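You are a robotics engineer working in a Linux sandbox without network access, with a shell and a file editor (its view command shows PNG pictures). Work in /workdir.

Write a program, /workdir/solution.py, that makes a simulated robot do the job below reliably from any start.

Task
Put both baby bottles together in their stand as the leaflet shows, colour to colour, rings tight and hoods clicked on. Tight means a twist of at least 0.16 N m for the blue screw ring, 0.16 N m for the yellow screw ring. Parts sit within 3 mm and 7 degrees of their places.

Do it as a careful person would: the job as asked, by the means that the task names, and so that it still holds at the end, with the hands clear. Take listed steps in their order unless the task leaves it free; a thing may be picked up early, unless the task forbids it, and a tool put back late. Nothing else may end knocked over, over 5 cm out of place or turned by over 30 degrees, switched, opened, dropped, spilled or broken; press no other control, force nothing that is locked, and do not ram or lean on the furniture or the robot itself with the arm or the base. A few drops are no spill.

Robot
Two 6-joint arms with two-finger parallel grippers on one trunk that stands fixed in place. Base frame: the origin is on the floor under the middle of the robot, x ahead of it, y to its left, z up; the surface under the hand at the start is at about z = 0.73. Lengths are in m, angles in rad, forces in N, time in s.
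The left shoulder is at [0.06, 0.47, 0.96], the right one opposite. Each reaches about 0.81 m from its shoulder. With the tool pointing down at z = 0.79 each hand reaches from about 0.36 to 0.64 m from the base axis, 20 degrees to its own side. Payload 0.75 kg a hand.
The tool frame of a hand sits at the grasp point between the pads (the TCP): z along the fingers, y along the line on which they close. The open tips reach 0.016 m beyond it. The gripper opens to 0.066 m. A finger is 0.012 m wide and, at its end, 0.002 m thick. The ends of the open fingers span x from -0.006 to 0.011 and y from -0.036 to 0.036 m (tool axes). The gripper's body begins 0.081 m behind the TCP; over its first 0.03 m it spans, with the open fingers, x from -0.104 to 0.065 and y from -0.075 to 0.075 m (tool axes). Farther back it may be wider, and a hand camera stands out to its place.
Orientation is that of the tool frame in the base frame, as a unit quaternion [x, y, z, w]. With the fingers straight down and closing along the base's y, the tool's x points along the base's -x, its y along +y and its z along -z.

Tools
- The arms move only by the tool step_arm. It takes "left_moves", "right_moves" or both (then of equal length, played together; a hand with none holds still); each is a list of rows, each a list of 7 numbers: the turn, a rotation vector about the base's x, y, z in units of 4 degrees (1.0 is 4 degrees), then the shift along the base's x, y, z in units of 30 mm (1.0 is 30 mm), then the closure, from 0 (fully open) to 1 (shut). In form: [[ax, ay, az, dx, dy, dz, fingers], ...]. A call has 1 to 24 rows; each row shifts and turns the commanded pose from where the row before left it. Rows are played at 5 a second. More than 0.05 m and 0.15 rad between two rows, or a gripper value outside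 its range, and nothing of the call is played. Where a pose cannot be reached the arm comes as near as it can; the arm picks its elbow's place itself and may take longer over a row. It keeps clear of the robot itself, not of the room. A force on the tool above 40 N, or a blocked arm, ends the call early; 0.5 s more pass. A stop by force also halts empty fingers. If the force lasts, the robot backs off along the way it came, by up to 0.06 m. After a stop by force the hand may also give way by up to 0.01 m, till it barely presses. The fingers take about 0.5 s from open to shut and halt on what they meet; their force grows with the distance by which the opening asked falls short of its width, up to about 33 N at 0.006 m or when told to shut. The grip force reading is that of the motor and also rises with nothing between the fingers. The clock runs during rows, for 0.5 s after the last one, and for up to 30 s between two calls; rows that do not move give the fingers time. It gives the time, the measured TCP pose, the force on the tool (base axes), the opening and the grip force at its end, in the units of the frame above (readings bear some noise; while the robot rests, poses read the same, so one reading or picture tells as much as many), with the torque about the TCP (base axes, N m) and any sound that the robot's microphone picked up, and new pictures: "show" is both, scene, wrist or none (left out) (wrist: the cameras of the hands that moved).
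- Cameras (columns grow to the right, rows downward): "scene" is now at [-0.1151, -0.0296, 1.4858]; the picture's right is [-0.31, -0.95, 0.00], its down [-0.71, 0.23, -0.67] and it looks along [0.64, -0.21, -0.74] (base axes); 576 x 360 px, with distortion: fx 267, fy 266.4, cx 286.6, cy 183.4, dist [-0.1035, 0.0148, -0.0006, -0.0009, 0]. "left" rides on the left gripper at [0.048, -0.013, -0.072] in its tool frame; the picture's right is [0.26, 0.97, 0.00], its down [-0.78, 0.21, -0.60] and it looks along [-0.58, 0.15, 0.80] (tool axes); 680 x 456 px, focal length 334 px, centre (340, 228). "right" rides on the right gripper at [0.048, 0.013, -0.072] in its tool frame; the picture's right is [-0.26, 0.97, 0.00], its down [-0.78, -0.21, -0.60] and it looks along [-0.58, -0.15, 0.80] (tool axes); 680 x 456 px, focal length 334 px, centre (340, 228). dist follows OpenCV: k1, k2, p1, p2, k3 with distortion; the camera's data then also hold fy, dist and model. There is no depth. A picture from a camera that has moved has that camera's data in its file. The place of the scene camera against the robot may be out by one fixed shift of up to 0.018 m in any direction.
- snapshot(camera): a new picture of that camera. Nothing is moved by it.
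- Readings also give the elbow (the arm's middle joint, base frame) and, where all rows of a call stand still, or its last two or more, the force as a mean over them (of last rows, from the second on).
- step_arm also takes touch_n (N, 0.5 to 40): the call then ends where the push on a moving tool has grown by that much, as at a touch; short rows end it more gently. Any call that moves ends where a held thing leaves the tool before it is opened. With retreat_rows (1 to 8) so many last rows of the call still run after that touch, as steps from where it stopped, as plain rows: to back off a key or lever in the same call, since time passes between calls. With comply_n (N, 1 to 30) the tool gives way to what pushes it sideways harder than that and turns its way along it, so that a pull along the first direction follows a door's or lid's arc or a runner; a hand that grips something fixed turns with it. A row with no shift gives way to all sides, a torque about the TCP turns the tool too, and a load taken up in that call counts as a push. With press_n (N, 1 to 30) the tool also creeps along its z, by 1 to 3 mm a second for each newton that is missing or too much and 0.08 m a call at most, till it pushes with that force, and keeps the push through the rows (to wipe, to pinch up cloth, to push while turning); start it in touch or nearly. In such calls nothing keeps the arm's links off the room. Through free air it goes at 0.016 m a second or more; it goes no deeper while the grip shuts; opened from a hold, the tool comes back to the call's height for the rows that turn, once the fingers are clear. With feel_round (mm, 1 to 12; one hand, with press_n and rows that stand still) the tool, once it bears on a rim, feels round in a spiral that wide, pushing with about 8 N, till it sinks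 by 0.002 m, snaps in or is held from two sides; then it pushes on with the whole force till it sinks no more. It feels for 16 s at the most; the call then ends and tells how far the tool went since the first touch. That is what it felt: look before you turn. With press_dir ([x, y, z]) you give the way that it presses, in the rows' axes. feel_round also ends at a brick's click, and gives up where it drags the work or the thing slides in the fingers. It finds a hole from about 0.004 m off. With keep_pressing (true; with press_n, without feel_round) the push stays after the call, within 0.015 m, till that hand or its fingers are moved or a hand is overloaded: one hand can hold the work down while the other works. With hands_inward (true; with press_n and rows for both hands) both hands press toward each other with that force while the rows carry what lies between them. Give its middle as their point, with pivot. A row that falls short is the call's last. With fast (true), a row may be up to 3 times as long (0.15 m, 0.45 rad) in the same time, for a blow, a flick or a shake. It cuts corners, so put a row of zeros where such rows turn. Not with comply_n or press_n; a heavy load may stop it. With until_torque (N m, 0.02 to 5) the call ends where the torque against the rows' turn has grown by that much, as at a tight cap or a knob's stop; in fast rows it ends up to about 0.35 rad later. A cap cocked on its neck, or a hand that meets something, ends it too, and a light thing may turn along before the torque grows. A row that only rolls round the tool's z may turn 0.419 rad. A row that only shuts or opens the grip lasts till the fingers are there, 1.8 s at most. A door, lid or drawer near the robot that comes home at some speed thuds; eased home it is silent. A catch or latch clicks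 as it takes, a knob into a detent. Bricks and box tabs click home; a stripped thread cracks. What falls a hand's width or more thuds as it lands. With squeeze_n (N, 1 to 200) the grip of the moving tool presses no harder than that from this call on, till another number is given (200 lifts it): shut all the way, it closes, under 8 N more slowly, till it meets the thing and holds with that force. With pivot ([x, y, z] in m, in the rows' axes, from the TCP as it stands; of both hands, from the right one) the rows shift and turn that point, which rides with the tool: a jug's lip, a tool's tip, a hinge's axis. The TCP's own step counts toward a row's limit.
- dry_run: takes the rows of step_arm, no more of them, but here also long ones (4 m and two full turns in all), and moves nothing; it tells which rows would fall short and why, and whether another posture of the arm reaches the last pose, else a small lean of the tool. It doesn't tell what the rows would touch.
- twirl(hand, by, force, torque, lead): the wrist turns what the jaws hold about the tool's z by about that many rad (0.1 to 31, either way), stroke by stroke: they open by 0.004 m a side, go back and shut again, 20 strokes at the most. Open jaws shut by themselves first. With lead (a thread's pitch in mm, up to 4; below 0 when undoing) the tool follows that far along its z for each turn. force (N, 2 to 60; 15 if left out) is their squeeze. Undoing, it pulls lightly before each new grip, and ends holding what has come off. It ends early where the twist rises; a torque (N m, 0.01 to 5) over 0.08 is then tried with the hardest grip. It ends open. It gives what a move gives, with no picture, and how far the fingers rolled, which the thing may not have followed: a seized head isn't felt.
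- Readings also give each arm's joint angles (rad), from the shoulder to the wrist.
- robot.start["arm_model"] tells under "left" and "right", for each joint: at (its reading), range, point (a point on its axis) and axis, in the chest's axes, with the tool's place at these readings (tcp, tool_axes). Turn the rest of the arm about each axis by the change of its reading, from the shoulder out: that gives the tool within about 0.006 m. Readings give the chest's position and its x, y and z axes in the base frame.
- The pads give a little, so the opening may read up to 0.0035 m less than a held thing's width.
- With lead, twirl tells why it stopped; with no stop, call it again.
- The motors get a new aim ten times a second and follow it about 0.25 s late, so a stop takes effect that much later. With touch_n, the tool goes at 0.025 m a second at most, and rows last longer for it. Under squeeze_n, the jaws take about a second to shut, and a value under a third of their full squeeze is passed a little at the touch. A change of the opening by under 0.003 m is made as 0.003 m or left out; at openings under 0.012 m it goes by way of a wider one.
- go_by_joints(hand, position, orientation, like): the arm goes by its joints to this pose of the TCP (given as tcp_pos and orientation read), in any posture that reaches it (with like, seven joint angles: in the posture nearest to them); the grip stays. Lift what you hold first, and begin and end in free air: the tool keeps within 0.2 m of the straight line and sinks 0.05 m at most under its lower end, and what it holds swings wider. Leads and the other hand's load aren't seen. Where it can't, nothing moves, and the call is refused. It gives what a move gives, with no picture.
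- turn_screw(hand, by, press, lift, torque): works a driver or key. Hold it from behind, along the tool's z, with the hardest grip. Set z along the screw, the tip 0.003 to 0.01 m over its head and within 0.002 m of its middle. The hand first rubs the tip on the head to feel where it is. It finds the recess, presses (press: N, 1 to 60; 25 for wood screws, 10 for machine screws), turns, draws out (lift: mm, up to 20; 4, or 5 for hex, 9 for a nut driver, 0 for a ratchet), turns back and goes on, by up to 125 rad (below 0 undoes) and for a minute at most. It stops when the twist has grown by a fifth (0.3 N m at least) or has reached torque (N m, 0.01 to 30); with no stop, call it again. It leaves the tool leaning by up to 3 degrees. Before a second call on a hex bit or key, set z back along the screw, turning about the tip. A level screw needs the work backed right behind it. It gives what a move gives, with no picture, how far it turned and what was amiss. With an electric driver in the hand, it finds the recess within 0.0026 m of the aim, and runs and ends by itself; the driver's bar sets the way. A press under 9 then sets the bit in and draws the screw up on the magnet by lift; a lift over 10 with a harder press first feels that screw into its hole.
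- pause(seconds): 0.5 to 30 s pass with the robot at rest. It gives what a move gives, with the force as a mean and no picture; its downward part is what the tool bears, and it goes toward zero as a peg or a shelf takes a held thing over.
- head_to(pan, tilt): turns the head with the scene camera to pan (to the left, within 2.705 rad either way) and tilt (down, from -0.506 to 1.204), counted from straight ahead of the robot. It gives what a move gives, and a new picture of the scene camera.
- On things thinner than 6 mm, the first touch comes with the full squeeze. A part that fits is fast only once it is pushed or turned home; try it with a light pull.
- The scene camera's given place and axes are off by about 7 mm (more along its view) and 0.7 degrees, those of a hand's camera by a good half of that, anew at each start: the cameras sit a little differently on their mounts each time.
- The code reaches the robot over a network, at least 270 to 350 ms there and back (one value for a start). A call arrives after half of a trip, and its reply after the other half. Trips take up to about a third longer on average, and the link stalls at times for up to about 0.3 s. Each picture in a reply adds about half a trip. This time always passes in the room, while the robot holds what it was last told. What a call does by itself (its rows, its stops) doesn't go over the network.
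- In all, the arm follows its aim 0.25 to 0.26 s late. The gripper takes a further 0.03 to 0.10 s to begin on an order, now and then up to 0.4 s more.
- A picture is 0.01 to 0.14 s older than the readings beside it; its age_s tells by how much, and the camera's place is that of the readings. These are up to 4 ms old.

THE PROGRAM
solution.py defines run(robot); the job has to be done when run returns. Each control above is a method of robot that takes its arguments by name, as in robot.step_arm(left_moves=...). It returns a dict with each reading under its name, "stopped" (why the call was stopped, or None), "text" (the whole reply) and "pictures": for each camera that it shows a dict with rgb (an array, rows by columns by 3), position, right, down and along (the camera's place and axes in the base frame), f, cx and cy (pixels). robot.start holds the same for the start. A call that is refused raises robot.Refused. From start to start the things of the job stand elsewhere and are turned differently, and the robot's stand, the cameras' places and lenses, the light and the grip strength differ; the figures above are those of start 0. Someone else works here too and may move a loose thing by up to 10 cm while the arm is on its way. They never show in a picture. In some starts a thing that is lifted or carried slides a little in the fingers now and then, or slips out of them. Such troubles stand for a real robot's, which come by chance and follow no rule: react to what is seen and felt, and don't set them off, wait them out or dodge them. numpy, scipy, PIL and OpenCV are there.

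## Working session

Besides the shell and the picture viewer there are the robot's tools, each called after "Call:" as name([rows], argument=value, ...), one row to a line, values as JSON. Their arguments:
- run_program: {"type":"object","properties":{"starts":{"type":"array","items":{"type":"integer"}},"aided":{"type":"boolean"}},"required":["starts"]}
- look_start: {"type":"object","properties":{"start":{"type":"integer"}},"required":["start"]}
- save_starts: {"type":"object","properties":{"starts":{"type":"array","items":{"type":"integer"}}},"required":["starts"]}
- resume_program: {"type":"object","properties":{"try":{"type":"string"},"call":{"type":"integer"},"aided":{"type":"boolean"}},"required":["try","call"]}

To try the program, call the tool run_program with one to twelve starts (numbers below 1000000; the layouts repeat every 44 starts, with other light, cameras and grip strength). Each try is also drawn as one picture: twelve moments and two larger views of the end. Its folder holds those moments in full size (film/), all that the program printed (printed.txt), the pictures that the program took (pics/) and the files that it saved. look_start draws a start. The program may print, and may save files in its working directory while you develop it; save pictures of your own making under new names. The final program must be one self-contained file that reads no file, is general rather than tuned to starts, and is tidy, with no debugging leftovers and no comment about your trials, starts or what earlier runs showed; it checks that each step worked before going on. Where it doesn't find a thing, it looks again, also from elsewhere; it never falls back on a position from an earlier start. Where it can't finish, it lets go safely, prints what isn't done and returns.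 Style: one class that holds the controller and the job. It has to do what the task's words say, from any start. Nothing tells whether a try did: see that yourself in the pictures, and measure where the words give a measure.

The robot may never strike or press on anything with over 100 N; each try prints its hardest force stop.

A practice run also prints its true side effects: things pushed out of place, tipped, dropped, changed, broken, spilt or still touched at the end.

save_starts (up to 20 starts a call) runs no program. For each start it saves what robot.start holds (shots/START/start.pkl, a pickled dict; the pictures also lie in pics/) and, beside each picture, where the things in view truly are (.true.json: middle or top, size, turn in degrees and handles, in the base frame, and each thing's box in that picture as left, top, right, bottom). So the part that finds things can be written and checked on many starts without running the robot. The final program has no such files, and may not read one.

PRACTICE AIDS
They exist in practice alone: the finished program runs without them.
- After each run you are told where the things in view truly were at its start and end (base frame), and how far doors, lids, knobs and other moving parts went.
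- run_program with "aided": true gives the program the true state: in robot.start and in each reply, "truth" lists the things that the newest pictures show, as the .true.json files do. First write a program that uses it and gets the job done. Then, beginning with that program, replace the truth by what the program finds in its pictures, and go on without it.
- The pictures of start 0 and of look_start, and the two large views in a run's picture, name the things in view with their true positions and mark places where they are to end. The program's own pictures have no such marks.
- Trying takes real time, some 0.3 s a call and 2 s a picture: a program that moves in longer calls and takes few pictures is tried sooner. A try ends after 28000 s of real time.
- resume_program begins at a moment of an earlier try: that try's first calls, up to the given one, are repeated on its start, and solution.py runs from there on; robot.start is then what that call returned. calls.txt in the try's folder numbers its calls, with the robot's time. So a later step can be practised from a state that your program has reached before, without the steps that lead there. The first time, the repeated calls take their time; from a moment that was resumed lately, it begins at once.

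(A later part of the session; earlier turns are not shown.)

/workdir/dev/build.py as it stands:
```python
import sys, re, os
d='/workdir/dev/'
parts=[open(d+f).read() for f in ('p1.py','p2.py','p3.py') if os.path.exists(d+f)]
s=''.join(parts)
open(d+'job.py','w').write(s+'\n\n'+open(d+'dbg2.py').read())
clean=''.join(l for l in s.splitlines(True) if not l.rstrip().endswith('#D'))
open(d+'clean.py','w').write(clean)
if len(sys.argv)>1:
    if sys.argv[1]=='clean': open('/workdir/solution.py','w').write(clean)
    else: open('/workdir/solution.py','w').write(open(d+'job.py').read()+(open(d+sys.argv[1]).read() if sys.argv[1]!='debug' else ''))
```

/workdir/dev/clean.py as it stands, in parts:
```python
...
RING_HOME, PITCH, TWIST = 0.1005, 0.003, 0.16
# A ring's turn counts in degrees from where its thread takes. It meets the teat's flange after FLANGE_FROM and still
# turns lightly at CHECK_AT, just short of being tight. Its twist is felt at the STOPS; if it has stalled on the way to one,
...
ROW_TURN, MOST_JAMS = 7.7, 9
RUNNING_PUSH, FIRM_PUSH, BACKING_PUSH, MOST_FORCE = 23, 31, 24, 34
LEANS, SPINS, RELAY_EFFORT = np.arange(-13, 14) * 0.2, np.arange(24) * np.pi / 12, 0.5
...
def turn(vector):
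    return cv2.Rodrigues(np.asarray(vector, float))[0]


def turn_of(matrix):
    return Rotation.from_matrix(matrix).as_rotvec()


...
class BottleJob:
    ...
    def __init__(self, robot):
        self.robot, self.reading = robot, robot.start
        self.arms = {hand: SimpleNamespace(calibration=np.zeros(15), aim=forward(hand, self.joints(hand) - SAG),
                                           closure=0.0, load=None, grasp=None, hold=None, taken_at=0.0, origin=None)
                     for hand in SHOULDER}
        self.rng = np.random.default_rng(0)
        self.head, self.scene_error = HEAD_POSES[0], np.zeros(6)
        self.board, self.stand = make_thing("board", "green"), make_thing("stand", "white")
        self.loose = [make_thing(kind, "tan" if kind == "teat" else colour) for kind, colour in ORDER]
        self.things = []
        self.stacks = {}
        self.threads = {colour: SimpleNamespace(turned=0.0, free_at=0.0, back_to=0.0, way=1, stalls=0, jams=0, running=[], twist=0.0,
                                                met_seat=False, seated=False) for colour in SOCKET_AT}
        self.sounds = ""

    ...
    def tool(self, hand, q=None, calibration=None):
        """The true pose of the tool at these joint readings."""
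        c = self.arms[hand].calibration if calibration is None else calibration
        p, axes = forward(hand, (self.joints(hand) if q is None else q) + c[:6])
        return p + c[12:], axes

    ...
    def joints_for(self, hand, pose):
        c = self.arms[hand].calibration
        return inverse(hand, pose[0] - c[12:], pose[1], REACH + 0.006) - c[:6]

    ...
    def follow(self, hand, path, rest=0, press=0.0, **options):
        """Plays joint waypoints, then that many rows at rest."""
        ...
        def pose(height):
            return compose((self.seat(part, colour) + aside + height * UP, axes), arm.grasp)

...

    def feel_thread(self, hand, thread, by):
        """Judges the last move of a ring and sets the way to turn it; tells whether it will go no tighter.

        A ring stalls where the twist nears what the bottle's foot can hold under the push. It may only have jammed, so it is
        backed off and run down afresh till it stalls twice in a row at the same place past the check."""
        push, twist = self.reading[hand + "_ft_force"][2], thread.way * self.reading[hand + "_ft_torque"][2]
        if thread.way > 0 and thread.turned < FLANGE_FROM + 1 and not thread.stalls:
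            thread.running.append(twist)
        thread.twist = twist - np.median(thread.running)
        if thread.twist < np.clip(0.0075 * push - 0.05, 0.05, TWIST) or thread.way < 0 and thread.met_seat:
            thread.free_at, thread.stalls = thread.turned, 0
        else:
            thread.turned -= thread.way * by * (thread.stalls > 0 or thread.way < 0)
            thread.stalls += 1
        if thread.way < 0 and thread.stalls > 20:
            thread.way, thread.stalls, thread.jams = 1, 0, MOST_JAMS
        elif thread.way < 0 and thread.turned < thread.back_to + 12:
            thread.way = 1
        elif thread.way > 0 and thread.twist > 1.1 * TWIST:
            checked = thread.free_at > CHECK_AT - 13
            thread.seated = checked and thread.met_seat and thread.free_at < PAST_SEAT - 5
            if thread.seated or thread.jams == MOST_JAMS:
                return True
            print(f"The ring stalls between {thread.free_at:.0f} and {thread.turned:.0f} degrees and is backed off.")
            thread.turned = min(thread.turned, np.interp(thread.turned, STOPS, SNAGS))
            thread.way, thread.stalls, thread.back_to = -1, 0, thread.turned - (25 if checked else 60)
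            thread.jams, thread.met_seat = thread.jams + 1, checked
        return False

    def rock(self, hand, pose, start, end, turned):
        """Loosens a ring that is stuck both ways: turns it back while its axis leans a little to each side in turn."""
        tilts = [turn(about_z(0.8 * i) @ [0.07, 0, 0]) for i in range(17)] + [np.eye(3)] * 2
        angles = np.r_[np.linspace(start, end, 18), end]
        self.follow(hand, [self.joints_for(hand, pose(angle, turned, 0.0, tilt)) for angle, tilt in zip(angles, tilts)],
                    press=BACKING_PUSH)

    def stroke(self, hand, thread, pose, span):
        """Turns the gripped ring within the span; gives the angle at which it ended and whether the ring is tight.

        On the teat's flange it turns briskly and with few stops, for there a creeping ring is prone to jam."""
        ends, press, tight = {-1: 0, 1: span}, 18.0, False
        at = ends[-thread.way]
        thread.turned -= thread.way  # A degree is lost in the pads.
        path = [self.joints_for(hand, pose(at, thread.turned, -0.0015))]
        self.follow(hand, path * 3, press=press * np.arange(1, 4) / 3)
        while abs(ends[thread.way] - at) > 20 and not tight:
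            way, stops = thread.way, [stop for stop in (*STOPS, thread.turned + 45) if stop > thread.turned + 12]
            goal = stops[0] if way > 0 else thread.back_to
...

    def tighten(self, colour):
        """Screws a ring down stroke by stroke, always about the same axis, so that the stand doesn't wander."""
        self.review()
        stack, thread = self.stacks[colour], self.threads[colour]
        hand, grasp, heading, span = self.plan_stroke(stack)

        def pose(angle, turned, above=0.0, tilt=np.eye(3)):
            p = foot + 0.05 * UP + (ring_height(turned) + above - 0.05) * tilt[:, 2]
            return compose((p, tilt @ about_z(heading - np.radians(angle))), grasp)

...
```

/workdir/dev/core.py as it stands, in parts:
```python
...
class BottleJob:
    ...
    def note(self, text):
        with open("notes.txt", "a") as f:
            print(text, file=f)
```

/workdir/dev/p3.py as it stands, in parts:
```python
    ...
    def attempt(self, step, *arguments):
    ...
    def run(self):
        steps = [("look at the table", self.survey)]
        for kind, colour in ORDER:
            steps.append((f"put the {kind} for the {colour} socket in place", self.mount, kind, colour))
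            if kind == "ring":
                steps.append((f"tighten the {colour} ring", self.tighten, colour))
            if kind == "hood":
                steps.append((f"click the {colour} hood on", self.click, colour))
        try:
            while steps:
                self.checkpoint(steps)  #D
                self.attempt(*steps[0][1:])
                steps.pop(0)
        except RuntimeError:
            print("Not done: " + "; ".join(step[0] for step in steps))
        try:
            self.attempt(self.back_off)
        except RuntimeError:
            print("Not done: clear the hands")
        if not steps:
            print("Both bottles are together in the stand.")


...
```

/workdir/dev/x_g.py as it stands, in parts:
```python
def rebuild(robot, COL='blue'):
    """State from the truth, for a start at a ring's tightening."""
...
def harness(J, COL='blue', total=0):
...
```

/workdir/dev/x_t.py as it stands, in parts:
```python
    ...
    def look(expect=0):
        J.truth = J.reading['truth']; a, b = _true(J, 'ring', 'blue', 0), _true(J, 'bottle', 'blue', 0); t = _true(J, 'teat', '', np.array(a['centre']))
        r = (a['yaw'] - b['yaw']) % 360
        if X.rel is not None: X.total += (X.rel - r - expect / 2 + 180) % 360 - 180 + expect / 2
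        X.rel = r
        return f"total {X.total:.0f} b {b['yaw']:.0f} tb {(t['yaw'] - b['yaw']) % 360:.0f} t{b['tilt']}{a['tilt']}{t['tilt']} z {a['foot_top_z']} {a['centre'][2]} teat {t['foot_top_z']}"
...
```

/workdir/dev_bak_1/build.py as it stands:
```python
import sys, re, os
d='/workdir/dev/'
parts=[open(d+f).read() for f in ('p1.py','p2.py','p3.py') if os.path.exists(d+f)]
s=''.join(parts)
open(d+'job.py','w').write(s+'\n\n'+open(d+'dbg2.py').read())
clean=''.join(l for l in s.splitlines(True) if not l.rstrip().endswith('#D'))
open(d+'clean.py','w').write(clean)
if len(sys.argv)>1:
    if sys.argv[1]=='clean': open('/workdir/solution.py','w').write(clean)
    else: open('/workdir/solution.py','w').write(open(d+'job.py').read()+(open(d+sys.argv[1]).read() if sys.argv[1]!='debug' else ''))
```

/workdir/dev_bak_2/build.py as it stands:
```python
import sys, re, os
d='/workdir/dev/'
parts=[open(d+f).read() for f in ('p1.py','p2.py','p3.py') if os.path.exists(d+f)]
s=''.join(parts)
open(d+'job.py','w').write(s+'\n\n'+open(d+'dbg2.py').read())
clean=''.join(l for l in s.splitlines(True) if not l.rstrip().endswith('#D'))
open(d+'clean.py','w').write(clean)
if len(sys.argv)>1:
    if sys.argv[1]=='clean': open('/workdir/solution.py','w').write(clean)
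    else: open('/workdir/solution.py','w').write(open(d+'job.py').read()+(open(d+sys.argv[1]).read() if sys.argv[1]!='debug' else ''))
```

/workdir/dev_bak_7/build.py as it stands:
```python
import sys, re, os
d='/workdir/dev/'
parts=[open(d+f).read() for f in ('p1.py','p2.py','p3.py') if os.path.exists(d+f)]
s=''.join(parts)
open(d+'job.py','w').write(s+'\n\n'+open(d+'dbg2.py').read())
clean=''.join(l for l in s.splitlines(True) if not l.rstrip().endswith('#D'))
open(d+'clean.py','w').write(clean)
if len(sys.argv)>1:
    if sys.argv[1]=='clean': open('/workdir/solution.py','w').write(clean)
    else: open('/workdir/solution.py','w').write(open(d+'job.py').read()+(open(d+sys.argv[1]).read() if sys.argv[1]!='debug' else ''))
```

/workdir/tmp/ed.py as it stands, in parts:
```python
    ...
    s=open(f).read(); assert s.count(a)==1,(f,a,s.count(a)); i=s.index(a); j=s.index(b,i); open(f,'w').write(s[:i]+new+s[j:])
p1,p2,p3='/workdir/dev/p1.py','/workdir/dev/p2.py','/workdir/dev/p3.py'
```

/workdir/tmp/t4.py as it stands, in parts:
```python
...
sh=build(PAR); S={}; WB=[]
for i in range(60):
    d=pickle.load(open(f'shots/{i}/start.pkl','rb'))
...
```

```bash
cd /workdir && for i in 1 2 3; do cp dev/p$i.py dev/p${i}_v3.py; done && cat > tmp/v4.py <<'E'
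import re
def edit(path, start, end, new):
    s = open(path).read(); i = s.index(start); j = s.index(end, i)
    open(path, 'w').write(s[:i] + new + s[j:])
def where(text): return next(f'dev/p{i}.py' for i in (1, 2, 3) if text in open(f'dev/p{i}.py').read())
edit(where("# A ring's turn counts"), "# A ring's turn counts", "RUNNING_PUSH,", '''# A ring's turn counts in degrees from where its thread takes. It meets the teat's flange after FLANGE_FROM, may lock on it
# at about LOCK_AT and is down on it at HALFWAY. From there its twist is felt step by step: it still turns at CHECK_AT,
# just short of being tight. The push on it keeps the bottle from turning along.
FLANGE_FROM, LOCK_AT, HALFWAY, CHECK_AT, STEP = 690, 722, 785, 843, 13
STOPS = (FLANGE_FROM, HALFWAY, *range(CHECK_AT - 3 * STEP, CHECK_AT + 1, STEP))
ROW_TURN, MOST_JAMS = 7.7, 9
''')
f = where("def feel_thread")
edit(f, "    def feel_thread", "    def rock", '''    def feel_thread(self, hand, thread, by):
        """Judges the last move of a ring and sets the way to turn it; tells whether it will go no tighter.

        A ring stalls where the twist nears what the bottle's foot can hold under the push. Short of the check it has only
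        snagged on the teat, so it is backed off the flange and run down afresh."""
        push = self.reading[hand + "_ft_force"][2]
        twist = -thread.way * self.tool(hand)[1][:, 2] @ self.reading[hand + "_ft_torque"]
        if thread.way > 0 and thread.turned < FLANGE_FROM + 1 and not thread.stalls:
            thread.running.append(twist)
        thread.twist = twist - np.median(thread.running)
        self.note(f"      turn {thread.way * by:.0f} push {push} count {thread.turned:.0f} rise {thread.twist:.2f} stalls {thread.stalls} {self.true_turn(thread)}")  #D
        if thread.twist < np.clip(0.0075 * push - 0.05, 0.05, TWIST) - 0.04 * (thread.way > 0 and thread.stalls > 0):
            thread.free_at, thread.stalls = thread.turned, 0
        else:
            thread.turned -= thread.way * by * (thread.stalls > 0 or thread.way < 0)
            if thread.way < 0 and thread.turned - by < LOCK_AT:
                thread.turned = min(thread.turned, LOCK_AT)
            thread.stalls += 1
        if thread.way < 0 and thread.stalls > 20:
            thread.way, thread.stalls, thread.jams = 1, 0, MOST_JAMS
        elif thread.way < 0 and not thread.stalls and thread.turned < thread.back_to + 12:
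            thread.way = 1
        elif thread.way > 0 and thread.stalls > (1 if thread.twist > 1.1 * TWIST else 8):
            thread.turned = thread.turned - 8 if thread.free_at > HALFWAY - 12 else min(thread.turned, LOCK_AT)
            thread.seated = thread.free_at > CHECK_AT - 3 and thread.twist > TWIST
            if thread.seated or thread.jams == MOST_JAMS or thread.jams > 3 and thread.turned > thread.farthest - 8:
                return True
            print(f"The ring stalls at about {thread.turned:.0f} degrees and is backed off.")
            thread.way, thread.stalls, thread.back_to = -1, 0, min(FLANGE_FROM - 5, thread.turned - 60)
            thread.jams, thread.farthest = thread.jams + 1, max(thread.farthest, thread.turned)
        return False

''')
s = open(f).read()
s = s.replace('"""Loosens a ring that is stuck both ways: turns it back while its axis leans a little to each side in turn."""',
              '"""Frees a ring from the teat: turns it from start to end while its axis leans a little to each side in turn."""')
open(f, 'w').write(s)
edit(f, "        On the teat's flange it turns briskly", "    def tighten", '''        It crosses the teat's flange briskly and in one move, for there a creeping ring is prone to lock."""
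        ends, press, tight = {-1: 0, 1: span}, 18.0, False
        at = ends[-thread.way]
        thread.turned -= thread.way  # A degree is lost in the pads.
        path = [self.joints_for(hand, pose(at, thread.turned, -0.0015))]
        self.follow(hand, path * 3, press=press * np.arange(1, 4) / 3)
        while abs(ends[thread.way] - at) > 20 and not tight:
            way = thread.way
            if way > 0:
                goal = next((stop for stop in STOPS if stop > thread.turned + 10), thread.turned + STEP)
            else:
                goal = HALFWAY if thread.turned > HALFWAY + 12 else thread.back_to
            by = 25 if thread.stalls else abs(goal - thread.turned)
            crossing = (thread.turned - LOCK_AT) * (goal - LOCK_AT) < 0 and not thread.stalls
            if crossing and abs(ends[way] - at) < min(by, span) - 10:
                break
            running = goal == FLANGE_FROM and not thread.stalls
            if way < 0 and thread.stalls:
                start, at = at, max(20, at - 60)
                self.rock(hand, pose, start, at, thread.turned)
            force = self.reading[hand + "_ft_force"]
            wanted = RUNNING_PUSH if running else FIRM_PUSH + thread.stalls
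            press += min(0.8 * (wanted - force[2]), MOST_FORCE - np.linalg.norm(force))
            press = np.clip(press, 3, MOST_FORCE if way > 0 else BACKING_PUSH)
            by, before = min(abs(ends[way] - at), by), self.tool(hand)[1]
            path = [self.joints_for(hand, pose(at + angle, thread.turned + angle, -0.0015))
                    for angle in way * np.linspace(0, by, 1 + int(np.ceil(by / ((1 + crossing) * ROW_TURN) - 0.01)))]
            try:
                self.follow(hand, path, press=press, fast=bool(crossing))
            except RuntimeError:
                thread.turned -= np.degrees(turn_of(self.tool(hand)[1] @ before.T)[2]) * (not thread.stalls)
                raise
            at, thread.turned = at + way * by, thread.turned + way * by
            tight = self.feel_thread(hand, thread, by)
            if thread.way > way:
                self.rock(hand, pose, at, at, thread.turned)
        self.follow(hand, path[-1:] * 3, press=press * np.array([2, 1, 0]) / 3)
        return at, tight

''')
g = where("met_seat"); s = open(g).read(); print(re.findall(r".*met_seat.*", s))
open(g, 'w').write(s.replace("met_seat=False", "farthest=float(HALFWAY)").replace("float(HALFWAY)", "HALFWAY"))
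E
python3 tmp/v4.py && python3 dev/build.py && grep -n "met_seat\|SNAGS\|PAST_SEAT\|farthest" dev/clean.py; sed -n 516,520p dev/clean.py; python3 -m pyflakes dev/clean.py 2>&1 | head; cat tmp/mc3.py | head -70
```

```text
['                                                met_seat=False, seated=False) for colour in SOCKET_AT}']
519:                                                farthest=HALFWAY, seated=False) for colour in SOCKET_AT}
1117:        """The hand, the grasp, the first heading and the span in degrees that turn a ring farthest with the least lean."""
1402:            if thread.seated or thread.jams == MOST_JAMS or thread.jams > 3 and thread.turned > thread.farthest - 8:
1406:            thread.jams, thread.farthest = thread.jams + 1, max(thread.farthest, thread.turned)
        self.things = []
        self.stacks = {}
        self.threads = {colour: SimpleNamespace(turned=0.0, free_at=0.0, back_to=0.0, way=1, stalls=0, jams=0, running=[], twist=0.0,
                                                farthest=HALFWAY, seated=False) for colour in SOCKET_AT}
        self.sounds = ""
python3.13: No module named pyflakes
import sys,io,contextlib; sys.path.insert(0,'/workdir/dev')
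import numpy as np, clean as c
from types import SimpleNamespace as NS
def trial(seed,sig,span,pcatch,verbose=False):
    r=np.random.default_rng(seed)
    J=c.BottleJob.__new__(c.BottleJob)
    S=NS(a=r.normal(0,3),catch=None,two=False,spin=0.,grip=False,bias=0,strokes=0,seat=r.uniform(853,866),mu=r.uniform(.009,.0115),calls=0)
    bias=r.normal(0,sig*.7,40); bias=np.convolve(bias,np.ones(3)/3**.5,'same'); fb=r.uniform(4,8)-np.linspace(0,8,40).clip(0,4)+r.normal(0,1,40); off=r.normal(-.015,.015)
    J.threads={'blue':NS(turned=0.0, free_at=0.0, back_to=0.0, met_seat=False, seated=False, way=1, stalls=0, jams=0, running=[], twist=0.0)}
    J.stacks={'blue':NS(p=np.zeros(3),pieces=[(0,0,0)])}
    for f in 'review make_way_for check_stand look_beside travel hand_view rise'.split(): setattr(J,f,lambda *a,**k:None)
    J.ring_is_down=lambda *a:True
    J.plan_stroke=lambda s:('left',(np.zeros(3),np.eye(3)),np.radians(100),span)
    J.joints_for=lambda h,p:100-np.degrees(np.arctan2(p[1][1,0],p[1][0,0]))
    def settle(h,p,**k): S.spin=J.joints_for(h,p)
    J.settle=settle
    def close(*a): S.grip=True; S.strokes+=1; S.lost=r.uniform(0,2.5)
    J.close_on=close; J.grip=lambda *a:setattr(S,'grip',False)
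    places=np.array([704,711,713,714,716,728,732,760,812,820,824,835])
    def follow(h,path,press=0,fast=False):
        if not S.grip: return
        T=0;F=0; S.calls+=1; rocking=len(path)==19 and not fast and path[0]>path[-1]
        for q,p in zip(path,np.broadcast_to(press,len(path))):
            d=q-S.spin; S.spin=q; i=int(round(q/c.ROW_TURN)); F=p+fb[i]; hold=S.mu*(F+r.normal(0,1.5))
            if rocking and r.random()<.028: S.two=False
            if abs(d)<1e-6: continue
            w=np.sign(d); d-=w*S.lost; S.lost=0
            need=.05+np.interp(S.a+d,[660,700,780,835,860],[0,-.015,.01,.06,.15])
            if S.catch is None and w>0 and need<hold:
                for x in places[(places>S.a)&(places<=S.a+d)]:
                    if r.random()<pcatch/12: S.catch=x; S.two=r.random()<.25; break
            lim=min(S.seat,S.catch or 999)
            if w<0 and S.two and S.catch: need=.9
            if need>hold: T=hold
            elif S.a+d>lim: S.a=lim; T=hold
            else:
                S.a+=d*(1-.05*(need/hold)**2); T=need
                if w<0: S.catch=None
            T=w*(T+.07+bias[i])+r.normal(0,sig*.7)+off
        J.reading={'left_ft_force':np.array([6,7,F+r.normal()]),'left_ft_torque':[0,0,T]}
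        if verbose and abs(path[0]-path[-1])>0: print(f"   true {S.a:.0f} count {J.threads['blue'].turned:.0f} F {F:.0f} T {T:.2f} rows {len(path)} fast {fast} stroke {S.strokes}")
    J.follow=follow
    try:
        with contextlib.redirect_stdout(sys.stdout if verbose else io.StringIO()): J.tighten('blue')
    except RuntimeError: return 0,0,S.strokes,9,0
    t=J.threads['blue']
    return S.a>=828,S.a>=845,S.strokes,t.jams,S.calls
if __name__=='__main__':
  trial(1,.03,123.2,0,True); trial(5,.03,138.6,1.5,True)
  for span in (53.9,92.4,138.6,200.2):
   for sig in (.025,.04):
    o=''
    for pc in (0,.3,1):
        R=np.array([trial(s,sig,span,pc) for s in range(150)],float)
        o+=' | ok %.3f %.3f str %.1f jams %.2f calls %.0f'%(*R.mean(0),)
    print(span,sig,o)
```

```bash
cd /workdir && python3 - <<'E'
s=open('dev/p3.py').read()
old='''        if not steps:
            print("Both bottles are together in the stand.")
'''
new='''        unseated = [colour for colour, thread in self.threads.items() if not thread.seated]
        if unseated and not steps:
            print("Not done: " + "; ".join(f"make sure that the {colour} ring is tight" for colour in unseated))
        elif not steps:
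            print("Both bottles are together in the stand.")
'''
assert old in s; open('dev/p3.py','w').write(s.replace(old,new))
m=open('tmp/mc3.py').read()
m=m.replace("met_seat=False","farthest=785").replace("    J.follow=follow\n","    J.follow=follow; J.tool=lambda h:(0,np.diag([-1.,1,-1]))\n")
m=m.replace("rocking=len(path)==19 and not fast and path[0]>path[-1]","rocking=len(path)==19 and not fast and path[0]>=path[-1]")
m=m.replace("if w<0: S.catch=None","if w<0 and S.a<700 and (S.catch is None or S.catch<740 or r.random()<.3): S.catch=None")
m=m.replace("if S.catch is None and w>0 and need<hold:","if S.catch is None and w>0 and need<hold:").replace("S.two=r.random()<.25","S.two=x<740 and r.random()<.6")
m=m.replace("if w<0 and S.two and S.catch: need=.9","if w<0 and S.two and S.catch and S.a>=S.catch: need=.9").replace("range(150)","range(60)").replace("(0,.3,1)","(0,.5)")
m=m.replace("return S.a>=828,S.a>=845","return S.a>=838,S.a>=845")
open('tmp/mc4.py','w').write(m)
E
python3 dev/build.py && timeout 100 python3 tmp/mc4.py | tail -75
cat dev/x_g.py > dev/r_q2.py; cat >> dev/r_q2.py <<'E'

def run(robot):
    import time
    t0 = time.time()
    J = rebuild(robot); X = harness(J, 'blue', 825); print(X.look())
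    th = J.threads['blue']; th.turned, th.free_at, th.way, th.back_to, th.jams, th.farthest, th.running = 822.0, 817.0, -1, 685.0, 1, 822.0, [0.115]
    feel = J.feel_thread
    def spy(hand, thread, by):
        way = thread.way; count = thread.turned; out = feel(hand, thread, by)
        print(f"t{time.time() - t0:.0f} by {way * by:.0f} count {count:.0f} {X.look(way * by).split(' ring')[0]} push {J.reading[hand + '_ft_force'][2]} rise {thread.twist:.2f} stalls {thread.stalls}", flush=True)
        if time.time() - t0 > 520: raise SystemExit
        return out
    J.feel_thread = spy
    try: J.attempt(J.tighten, 'blue')
    except SystemExit: pass
    print(X.look())
E
```

```text
   true 704 count 722 F 28 T -0.32 rows 9 fast False stroke 6
   true 679 count 722 F 27 T -0.14 rows 19 fast False stroke 6
   true 659 count 722 F 28 T -0.17 rows 4 fast False stroke 6
   true 619 count 703 F 27 T -0.12 rows 7 fast False stroke 7
   true 619 count 662 F 27 T 0.03 rows 19 fast False stroke 7
   true 647 count 662 F 25 T 0.07 rows 5 fast False stroke 7
   true 711 count 689 F 28 T 0.28 rows 8 fast True stroke 8
   true 711 count 785 F 29 T 0.29 rows 5 fast False stroke 8
The ring stalls at about 722 degrees and is backed off.
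   true 651 count 722 F 28 T -0.18 rows 9 fast False stroke 8
   true 651 count 662 F 28 T -0.10 rows 19 fast False stroke 8
   true 679 count 662 F 24 T 0.07 rows 5 fast False stroke 8
   true 728 count 689 F 29 T 0.29 rows 8 fast True stroke 9
   true 728 count 785 F 29 T 0.26 rows 5 fast False stroke 9
The ring stalls at about 722 degrees and is backed off.
   true 668 count 722 F 28 T -0.10 rows 9 fast False stroke 9
   true 668 count 662 F 28 T -0.17 rows 19 fast False stroke 9
   true 696 count 662 F 24 T 0.06 rows 5 fast False stroke 9
   true 713 count 689 F 29 T 0.33 rows 8 fast True stroke 10
   true 713 count 785 F 28 T 0.29 rows 5 fast False stroke 10
The ring stalls at about 722 degrees and is backed off.
   true 713 count 722 F 28 T -0.36 rows 9 fast False stroke 10
   true 713 count 722 F 27 T -0.34 rows 19 fast False stroke 10
   true 713 count 722 F 28 T -0.41 rows 4 fast False stroke 10
   true 692 count 723 F 27 T -0.12 rows 19 fast False stroke 11
   true 667 count 723 F 25 T -0.17 rows 5 fast False stroke 11
   true 631 count 698 F 29 T -0.16 rows 6 fast False stroke 11
   true 631 count 662 F 29 T -0.16 rows 19 fast False stroke 11
   true 659 count 662 F 24 T 0.15 rows 5 fast False stroke 11
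   true 704 count 690 F 26 T 0.31 rows 8 fast True stroke 11
   true 704 count 782 F 29 T 0.31 rows 5 fast False stroke 12
The ring stalls at about 722 degrees and is backed off.
   true 704 count 722 F 28 T -0.41 rows 5 fast False stroke 12
   true 683 count 723 F 27 T -0.17 rows 19 fast False stroke 13
   true 658 count 723 F 25 T -0.16 rows 5 fast False stroke 13
   true 622 count 698 F 29 T -0.17 rows 6 fast False stroke 13
   true 622 count 662 F 29 T -0.17 rows 19 fast False stroke 13
   true 650 count 662 F 24 T 0.14 rows 5 fast False stroke 13
   true 711 count 690 F 26 T 0.34 rows 8 fast True stroke 13
   true 711 count 782 F 28 T 0.27 rows 5 fast False stroke 14
The ring stalls at about 722 degrees and is backed off.
   true 711 count 722 F 28 T -0.39 rows 5 fast False stroke 14
   true 651 count 723 F 27 T -0.11 rows 19 fast False stroke 15
   true 626 count 723 F 23 T -0.19 rows 5 fast False stroke 15
   true 593 count 722 F 27 T -0.15 rows 19 fast False stroke 15
   true 573 count 722 F 28 T -0.17 rows 4 fast False stroke 15
   true 534 count 703 F 27 T -0.11 rows 7 fast False stroke 16
   true 534 count 662 F 27 T 0.01 rows 19 fast False stroke 16
   true 562 count 662 F 24 T 0.07 rows 5 fast False stroke 16
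   true 656 count 689 F 27 T 0.05 rows 8 fast True stroke 17
   true 675 count 785 F 29 T 0.06 rows 4 fast False stroke 17
   true 688 count 804 F 31 T 0.06 rows 3 fast False stroke 17
   true 701 count 816 F 31 T 0.12 rows 3 fast False stroke 18
   true 714 count 830 F 32 T 0.07 rows 3 fast False stroke 18
   true 727 count 843 F 32 T 0.11 rows 3 fast False stroke 18
   true 740 count 856 F 29 T 0.08 rows 3 fast False stroke 18
   true 753 count 869 F 31 T 0.07 rows 3 fast False stroke 18
   true 766 count 882 F 31 T 0.11 rows 3 fast False stroke 18
   true 779 count 895 F 32 T 0.06 rows 3 fast False stroke 18
   true 792 count 908 F 32 T 0.08 rows 3 fast False stroke 18
   true 805 count 921 F 29 T 0.11 rows 3 fast False stroke 18
   true 818 count 934 F 30 T 0.13 rows 3 fast False stroke 18
   true 830 count 946 F 29 T 0.17 rows 3 fast False stroke 19
   true 843 count 959 F 29 T 0.17 rows 3 fast False stroke 19
   true 856 count 972 F 32 T 0.26 rows 3 fast False stroke 19
   true 864 count 985 F 32 T 0.33 rows 5 fast False stroke 19
The blue ring is tight after some 977 degrees; its twist has grown by 0.25 N m.
53.9 0.025  | ok 1.000 1.000 str 17.9 jams 0.00 calls 58 | ok 0.950 0.950 str 20.2 jams 0.63 calls 67
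53.9 0.04  | ok 1.000 1.000 str 18.1 jams 0.02 calls 59 | ok 0.950 0.950 str 19.7 jams 0.47 calls 65
92.4 0.025  | ok 1.000 1.000 str 11.0 jams 0.00 calls 38 | ok 0.983 0.983 str 13.1 jams 0.63 calls 48
92.4 0.04  | ok 1.000 1.000 str 11.7 jams 0.23 calls 42 | ok 0.950 0.950 str 13.6 jams 0.80 calls 51
138.6 0.025  | ok 1.000 1.000 str 7.5 jams 0.25 calls 30 | ok 0.883 0.883 str 9.2 jams 1.33 calls 41
138.6 0.04  | ok 1.000 1.000 str 8.3 jams 0.65 calls 35 | ok 0.900 0.900 str 9.1 jams 1.15 calls 40
200.2 0.025  | ok 1.000 1.000 str 5.0 jams 0.00 calls 22 | ok 0.950 0.950 str 6.5 jams 0.77 calls 31
200.2 0.04  | ok 1.000 1.000 str 5.0 jams 0.00 calls 22 | ok 0.967 0.967 str 6.4 jams 0.70 calls 31
```

```bash
cd /workdir && python3 - <<'E'
s=open('dev/p3.py').read()
old='''            thread.free_at, thread.stalls = thread.turned, 0
'''
new='''            thread.turned -= 35 * (thread.way < 0 and thread.stalls > 0)  # It came free somewhere in the rocking.
            thread.free_at, thread.stalls = thread.turned, 0
'''
assert s.count(old)==1; open('dev/p3.py','w').write(s.replace(old,new))
E
python3 dev/build.py r_q2.py && timeout 100 python3 tmp/mc4.py | tail -9
```

```text
The blue ring is stuck, perhaps short of its seat, after some 722 degrees; its twist has grown by 0.27 N m.
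53.9 0.025  | ok 1.000 1.000 str 17.9 jams 0.00 calls 58 | ok 0.983 0.983 str 20.0 jams 0.65 calls 67
53.9 0.04  | ok 1.000 1.000 str 18.1 jams 0.02 calls 59 | ok 0.950 0.950 str 19.8 jams 0.58 calls 66
92.4 0.025  | ok 1.000 1.000 str 11.0 jams 0.00 calls 38 | ok 0.950 0.950 str 12.9 jams 0.72 calls 47
92.4 0.04  | ok 1.000 1.000 str 11.5 jams 0.23 calls 41 | ok 0.933 0.933 str 13.4 jams 0.88 calls 50
138.6 0.025  | ok 1.000 1.000 str 7.6 jams 0.33 calls 30 | ok 0.833 0.833 str 10.3 jams 2.05 calls 47
138.6 0.04  | ok 1.000 1.000 str 8.7 jams 0.83 calls 36 | ok 0.883 0.883 str 10.5 jams 2.00 calls 48
200.2 0.025  | ok 1.000 1.000 str 5.0 jams 0.00 calls 22 | ok 0.933 0.933 str 6.4 jams 0.75 calls 30
200.2 0.04  | ok 1.000 1.000 str 5.0 jams 0.00 calls 22 | ok 0.933 0.933 str 6.5 jams 0.77 calls 30
```

Call:
resume_program(try="077_start110", call=337, aided=true)

```text
start 110: the program ran to its end; ended at 999 s after 67 calls; force stops 0; side effects: none; picture: runs/086_start110/film.png
truly, at the start (base frame, m): blue baby bottle middle [0.461, 0.135, 0.796], turned 128.0 degrees; bottle teat middle [0.426, -0.168, 0.764], turned -7.0 degrees; yellow baby bottle middle [0.31, -0.234, 0.796], turned 111.0 degrees; bottle teat middle [0.54, 0.103, 0.764], turned 106.0 degrees; blue screw ring middle [0.312, -0.09, 0.75], turned 146.0 degrees; blue bottle hood middle [0.365, 0.173, 0.764], turned -73.0 degrees; yellow screw ring middle [0.319, 0.031, 0.75], turned -101.0 degrees; yellow bottle hood middle [0.557, -0.075, 0.764], turned 89.0 degrees; bottle stand middle [0.45, -0.015, 0.759], turned -90.0 degrees; green draining board middle [0.42, -0.015, 0.735], turned -90.0 degrees; bottle leaflet middle [0.749, -0.038, 0.863], turned -81.0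 degrees
truly, at the end (base frame, m): blue baby bottle middle [0.451, 0.037, 0.804], turned 34.0 degrees; bottle teat middle [0.452, -0.071, 0.878], turned -22.0 degrees; yellow baby bottle middle [0.452, -0.072, 0.804], turned 111.0 degrees; bottle teat middle [0.451, 0.037, 0.878], turned 53.0 degrees; blue screw ring middle [0.451, 0.037, 0.859], turned -68.0 degrees; blue bottle hood middle [0.365, 0.173, 0.764], turned -73.0 degrees; yellow screw ring middle [0.319, 0.031, 0.75], turned -101.0 degrees; yellow bottle hood middle [0.557, -0.075, 0.764], turned 89.0 degrees; bottle stand middle [0.452, -0.017, 0.759], turned -91.0 degrees; green draining board middle [0.42, -0.015, 0.735], turned -90.0 degrees; bottle leaflet middle [0.749, -0.038, 0.863], turned -81.0 degrees
stroke left 0.2 107.8
total 825 spin 0 tb 20 t000 ring [0.453, 0.038, 0.859] teat [0.452, 0.037, 0.878] bottle [0.453, 0.038]
t109 by -38 count 785 total 789 spin -1 tb 19 t000 push 33.2 rise -0.01 stalls 0
t154 by -101 count 685 total 688 spin 0 tb 20 t000 push 27.3 rise 0.10 stalls 0
t189 by 100 count 785 total 787 spin 0 tb 19 t111 push 26.9 rise 0.06 stalls 0
t237 by 20 count 804 total 806 spin -1 tb 19 t000 push 31.9 rise -0.00 stalls 0
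t244 by 13 count 817 total 818 spin 1 tb 20 t000 push 30.1 rise 0.03 stalls 0
t252 by 13 count 830 total 831 spin 0 tb 19 t000 push 30.1 rise 0.04 stalls 0
t259 by 13 count 843 total 843 spin 1 tb 20 t000 push 28.8 rise 0.08 stalls 0
t267 by 13 count 856 total 855 spin 1 tb 19 t000 push 27.1 rise 0.28 stalls 1
t275 by 25 count 881 total 855 spin 25 tb 19 t111 push 31.2 rise 0.31 stalls 2
The blue ring is tight after some 848 degrees; its twist has grown by 0.31 N m.
total 855 spin 1 tb 19 t000 ring [0.451, 0.037, 0.859] teat [0.451, 0.037, 0.878] bottle [0.451, 0.037]
```

```bash
cd /workdir && cp dev/final_v3.py solution.py && md5sum solution.py && cut -c1-150 runs/086_start110/printed.txt
```

```text
973d868c004ea9f7a4c189ef6bbf7c4e  solution.py
stroke left 0.2 107.8
total 825 spin 0 tb 20 t000 ring [0.453, 0.038, 0.859] teat [0.452, 0.037, 0.878] bottle [0.453, 0.038]
t109 by -38 count 785 total 789 spin -1 tb 19 t000 push 33.2 rise -0.01 stalls 0
t154 by -101 count 685 total 688 spin 0 tb 20 t000 push 27.3 rise 0.10 stalls 0
t189 by 100 count 785 total 787 spin 0 tb 19 t111 push 26.9 rise 0.06 stalls 0
t237 by 20 count 804 total 806 spin -1 tb 19 t000 push 31.9 rise -0.00 stalls 0
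t244 by 13 count 817 total 818 spin 1 tb 20 t000 push 30.1 rise 0.03 stalls 0
t252 by 13 count 830 total 831 spin 0 tb 19 t000 push 30.1 rise 0.04 stalls 0
t259 by 13 count 843 total 843 spin 1 tb 20 t000 push 28.8 rise 0.08 stalls 0
t267 by 13 count 856 total 855 spin 1 tb 19 t000 push 27.1 rise 0.28 stalls 1
t275 by 25 count 881 total 855 spin 25 tb 19 t111 push 31.2 rise 0.31 stalls 2
The blue ring is tight after some 848 degrees; its twist has grown by 0.31 N m.
total 855 spin 1 tb 19 t000 ring [0.451, 0.037, 0.859] teat [0.451, 0.037, 0.878] bottle [0.451, 0.037]
```

```bash
cd /workdir && python3 dev/build.py clean && cp solution.py dev/final_v4.py && md5sum solution.py && python3 -c "import solution" && grep -n "#D\|self.note\|truth\|open(" solution.py; diff dev/final_v3.py solution.py | grep -c '^[<>]'; for d in runs/081_* runs/083_*; do echo $d $(stat -c '%w' $d | cut -c12-19) first $(ls -tr --time-style=+%T -l $d/pics | sed -n 2p | awk '{print $6}') last $(stat -c '%y' $d/film.png | cut -c12-19); done
```

```text
bf4fc04aa2ece74e387578f82d9455b4  solution.py
77
runs/081_start111 14:54:35 first 00:00:00 last 00:00:00
runs/081_start112 14:54:34 first 00:00:00 last 00:00:00
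runs/081_start113 14:54:35 first 00:00:00 last 00:00:00
runs/081_start114 14:54:33 first 00:00:00 last 00:00:00
runs/083_start117 16:13:55 first 00:00:00 last 00:00:00
runs/083_start119 16:14:10 first 00:00:00 last 00:00:00
runs/083_start120 16:13:55 first 00:00:00 last 00:00:00
runs/083_start121 16:14:10 first 00:00:00 last 00:00:00
runs/083_start123 16:13:54 first 00:00:00 last 00:00:00
runs/083_start124 16:13:54 first 00:00:00 last 00:00:00
```

```bash
cd /workdir && for d in runs/06[5-6]_* runs/07[6-8]_* runs/08[0-3]_*; do echo $d born $(stat -c '%w' $d | cut -c12-19) film born $(stat -c '%w' $d/film.png | cut -c12-19) calls born $(stat -c '%w' $d/calls.txt | cut -c12-19); done
```

```text
runs/065_start100 born 09:37:51 film born 10:10:31 calls born 10:10:31
runs/065_start102 born 09:37:50 film born 10:18:05 calls born 10:18:05
runs/065_start103 born 09:37:51 film born 10:09:06 calls born 10:09:06
runs/066_start102 born 10:19:35 film born 10:30:37 calls born 10:30:37
runs/076_start11 born 13:17:13 film born 13:43:24 calls born 13:43:24
runs/077_start104 born 13:44:32 film born 14:01:16 calls born 14:01:16
runs/077_start106 born 13:44:32 film born 14:25:51 calls born 14:25:51
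runs/077_start107 born 13:44:32 film born 14:25:10 calls born 14:25:10
runs/077_start110 born 13:44:31 film born 14:25:00 calls born 14:25:00
runs/078_start104 born 14:37:17 film born 14:41:26 calls born 14:41:26
runs/080_start104 born 14:46:52 film born 14:54:09 calls born 14:54:09
runs/081_start111 born 14:54:35 film born 15:30:27 calls born 15:30:27
runs/081_start112 born 14:54:34 film born 15:32:20 calls born 15:32:20
runs/081_start113 born 14:54:35 film born 15:37:15 calls born 15:37:15
runs/081_start114 born 14:54:33 film born 15:41:28 calls born 15:41:28
runs/082_start110 born 15:43:38 film born 16:10:57 calls born 16:10:57
runs/083_start117 born 16:13:55 film born 16:52:50 calls born 16:52:50
runs/083_start119 born 16:14:10 film born 16:51:11 calls born 16:51:11
runs/083_start120 born 16:13:55 film born 17:00:18 calls born 17:00:18
runs/083_start121 born 16:14:10 film born 16:46:29 calls born 16:46:29
runs/083_start123 born 16:13:54 film born 16:48:11 calls born 16:48:11
runs/083_start124 born 16:13:54 film born 16:55:26 calls born 16:55:26
```

```bash
cd /workdir && for n in $(ls runs | cut -c1-3 | sort | uniq -c | awk '$1>6{print $2}'); do echo batch $n; for d in runs/${n}_*; do echo -n "$(stat -c '%w' $d | cut -c12-19)-$(stat -c '%w' $d/calls.txt | cut -c12-19) "; done; echo; done; ls runs | sed 's/.*start//' | sort -n | uniq | tr '\n' ' '; df -h /workdir | tail -1
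```

```text
batch 034
07:48:55-07:48:55 07:48:55-07:48:55 07:48:55-07:48:55 07:48:55-07:48:55 07:48:55-07:48:55 07:48:55-07:48:55 07:48:55-07:48:55 07:48:55-07:48:55 
0 1 2 3 4 5 6 7 8 9 10 11 13 17 20 21 27 28 30 34 38 41 42 100 102 103 104 106 107 110 111 112 113 114 117 119 120 121 123 124 /dev/vda        252G  6.5G   75G   8% /
```

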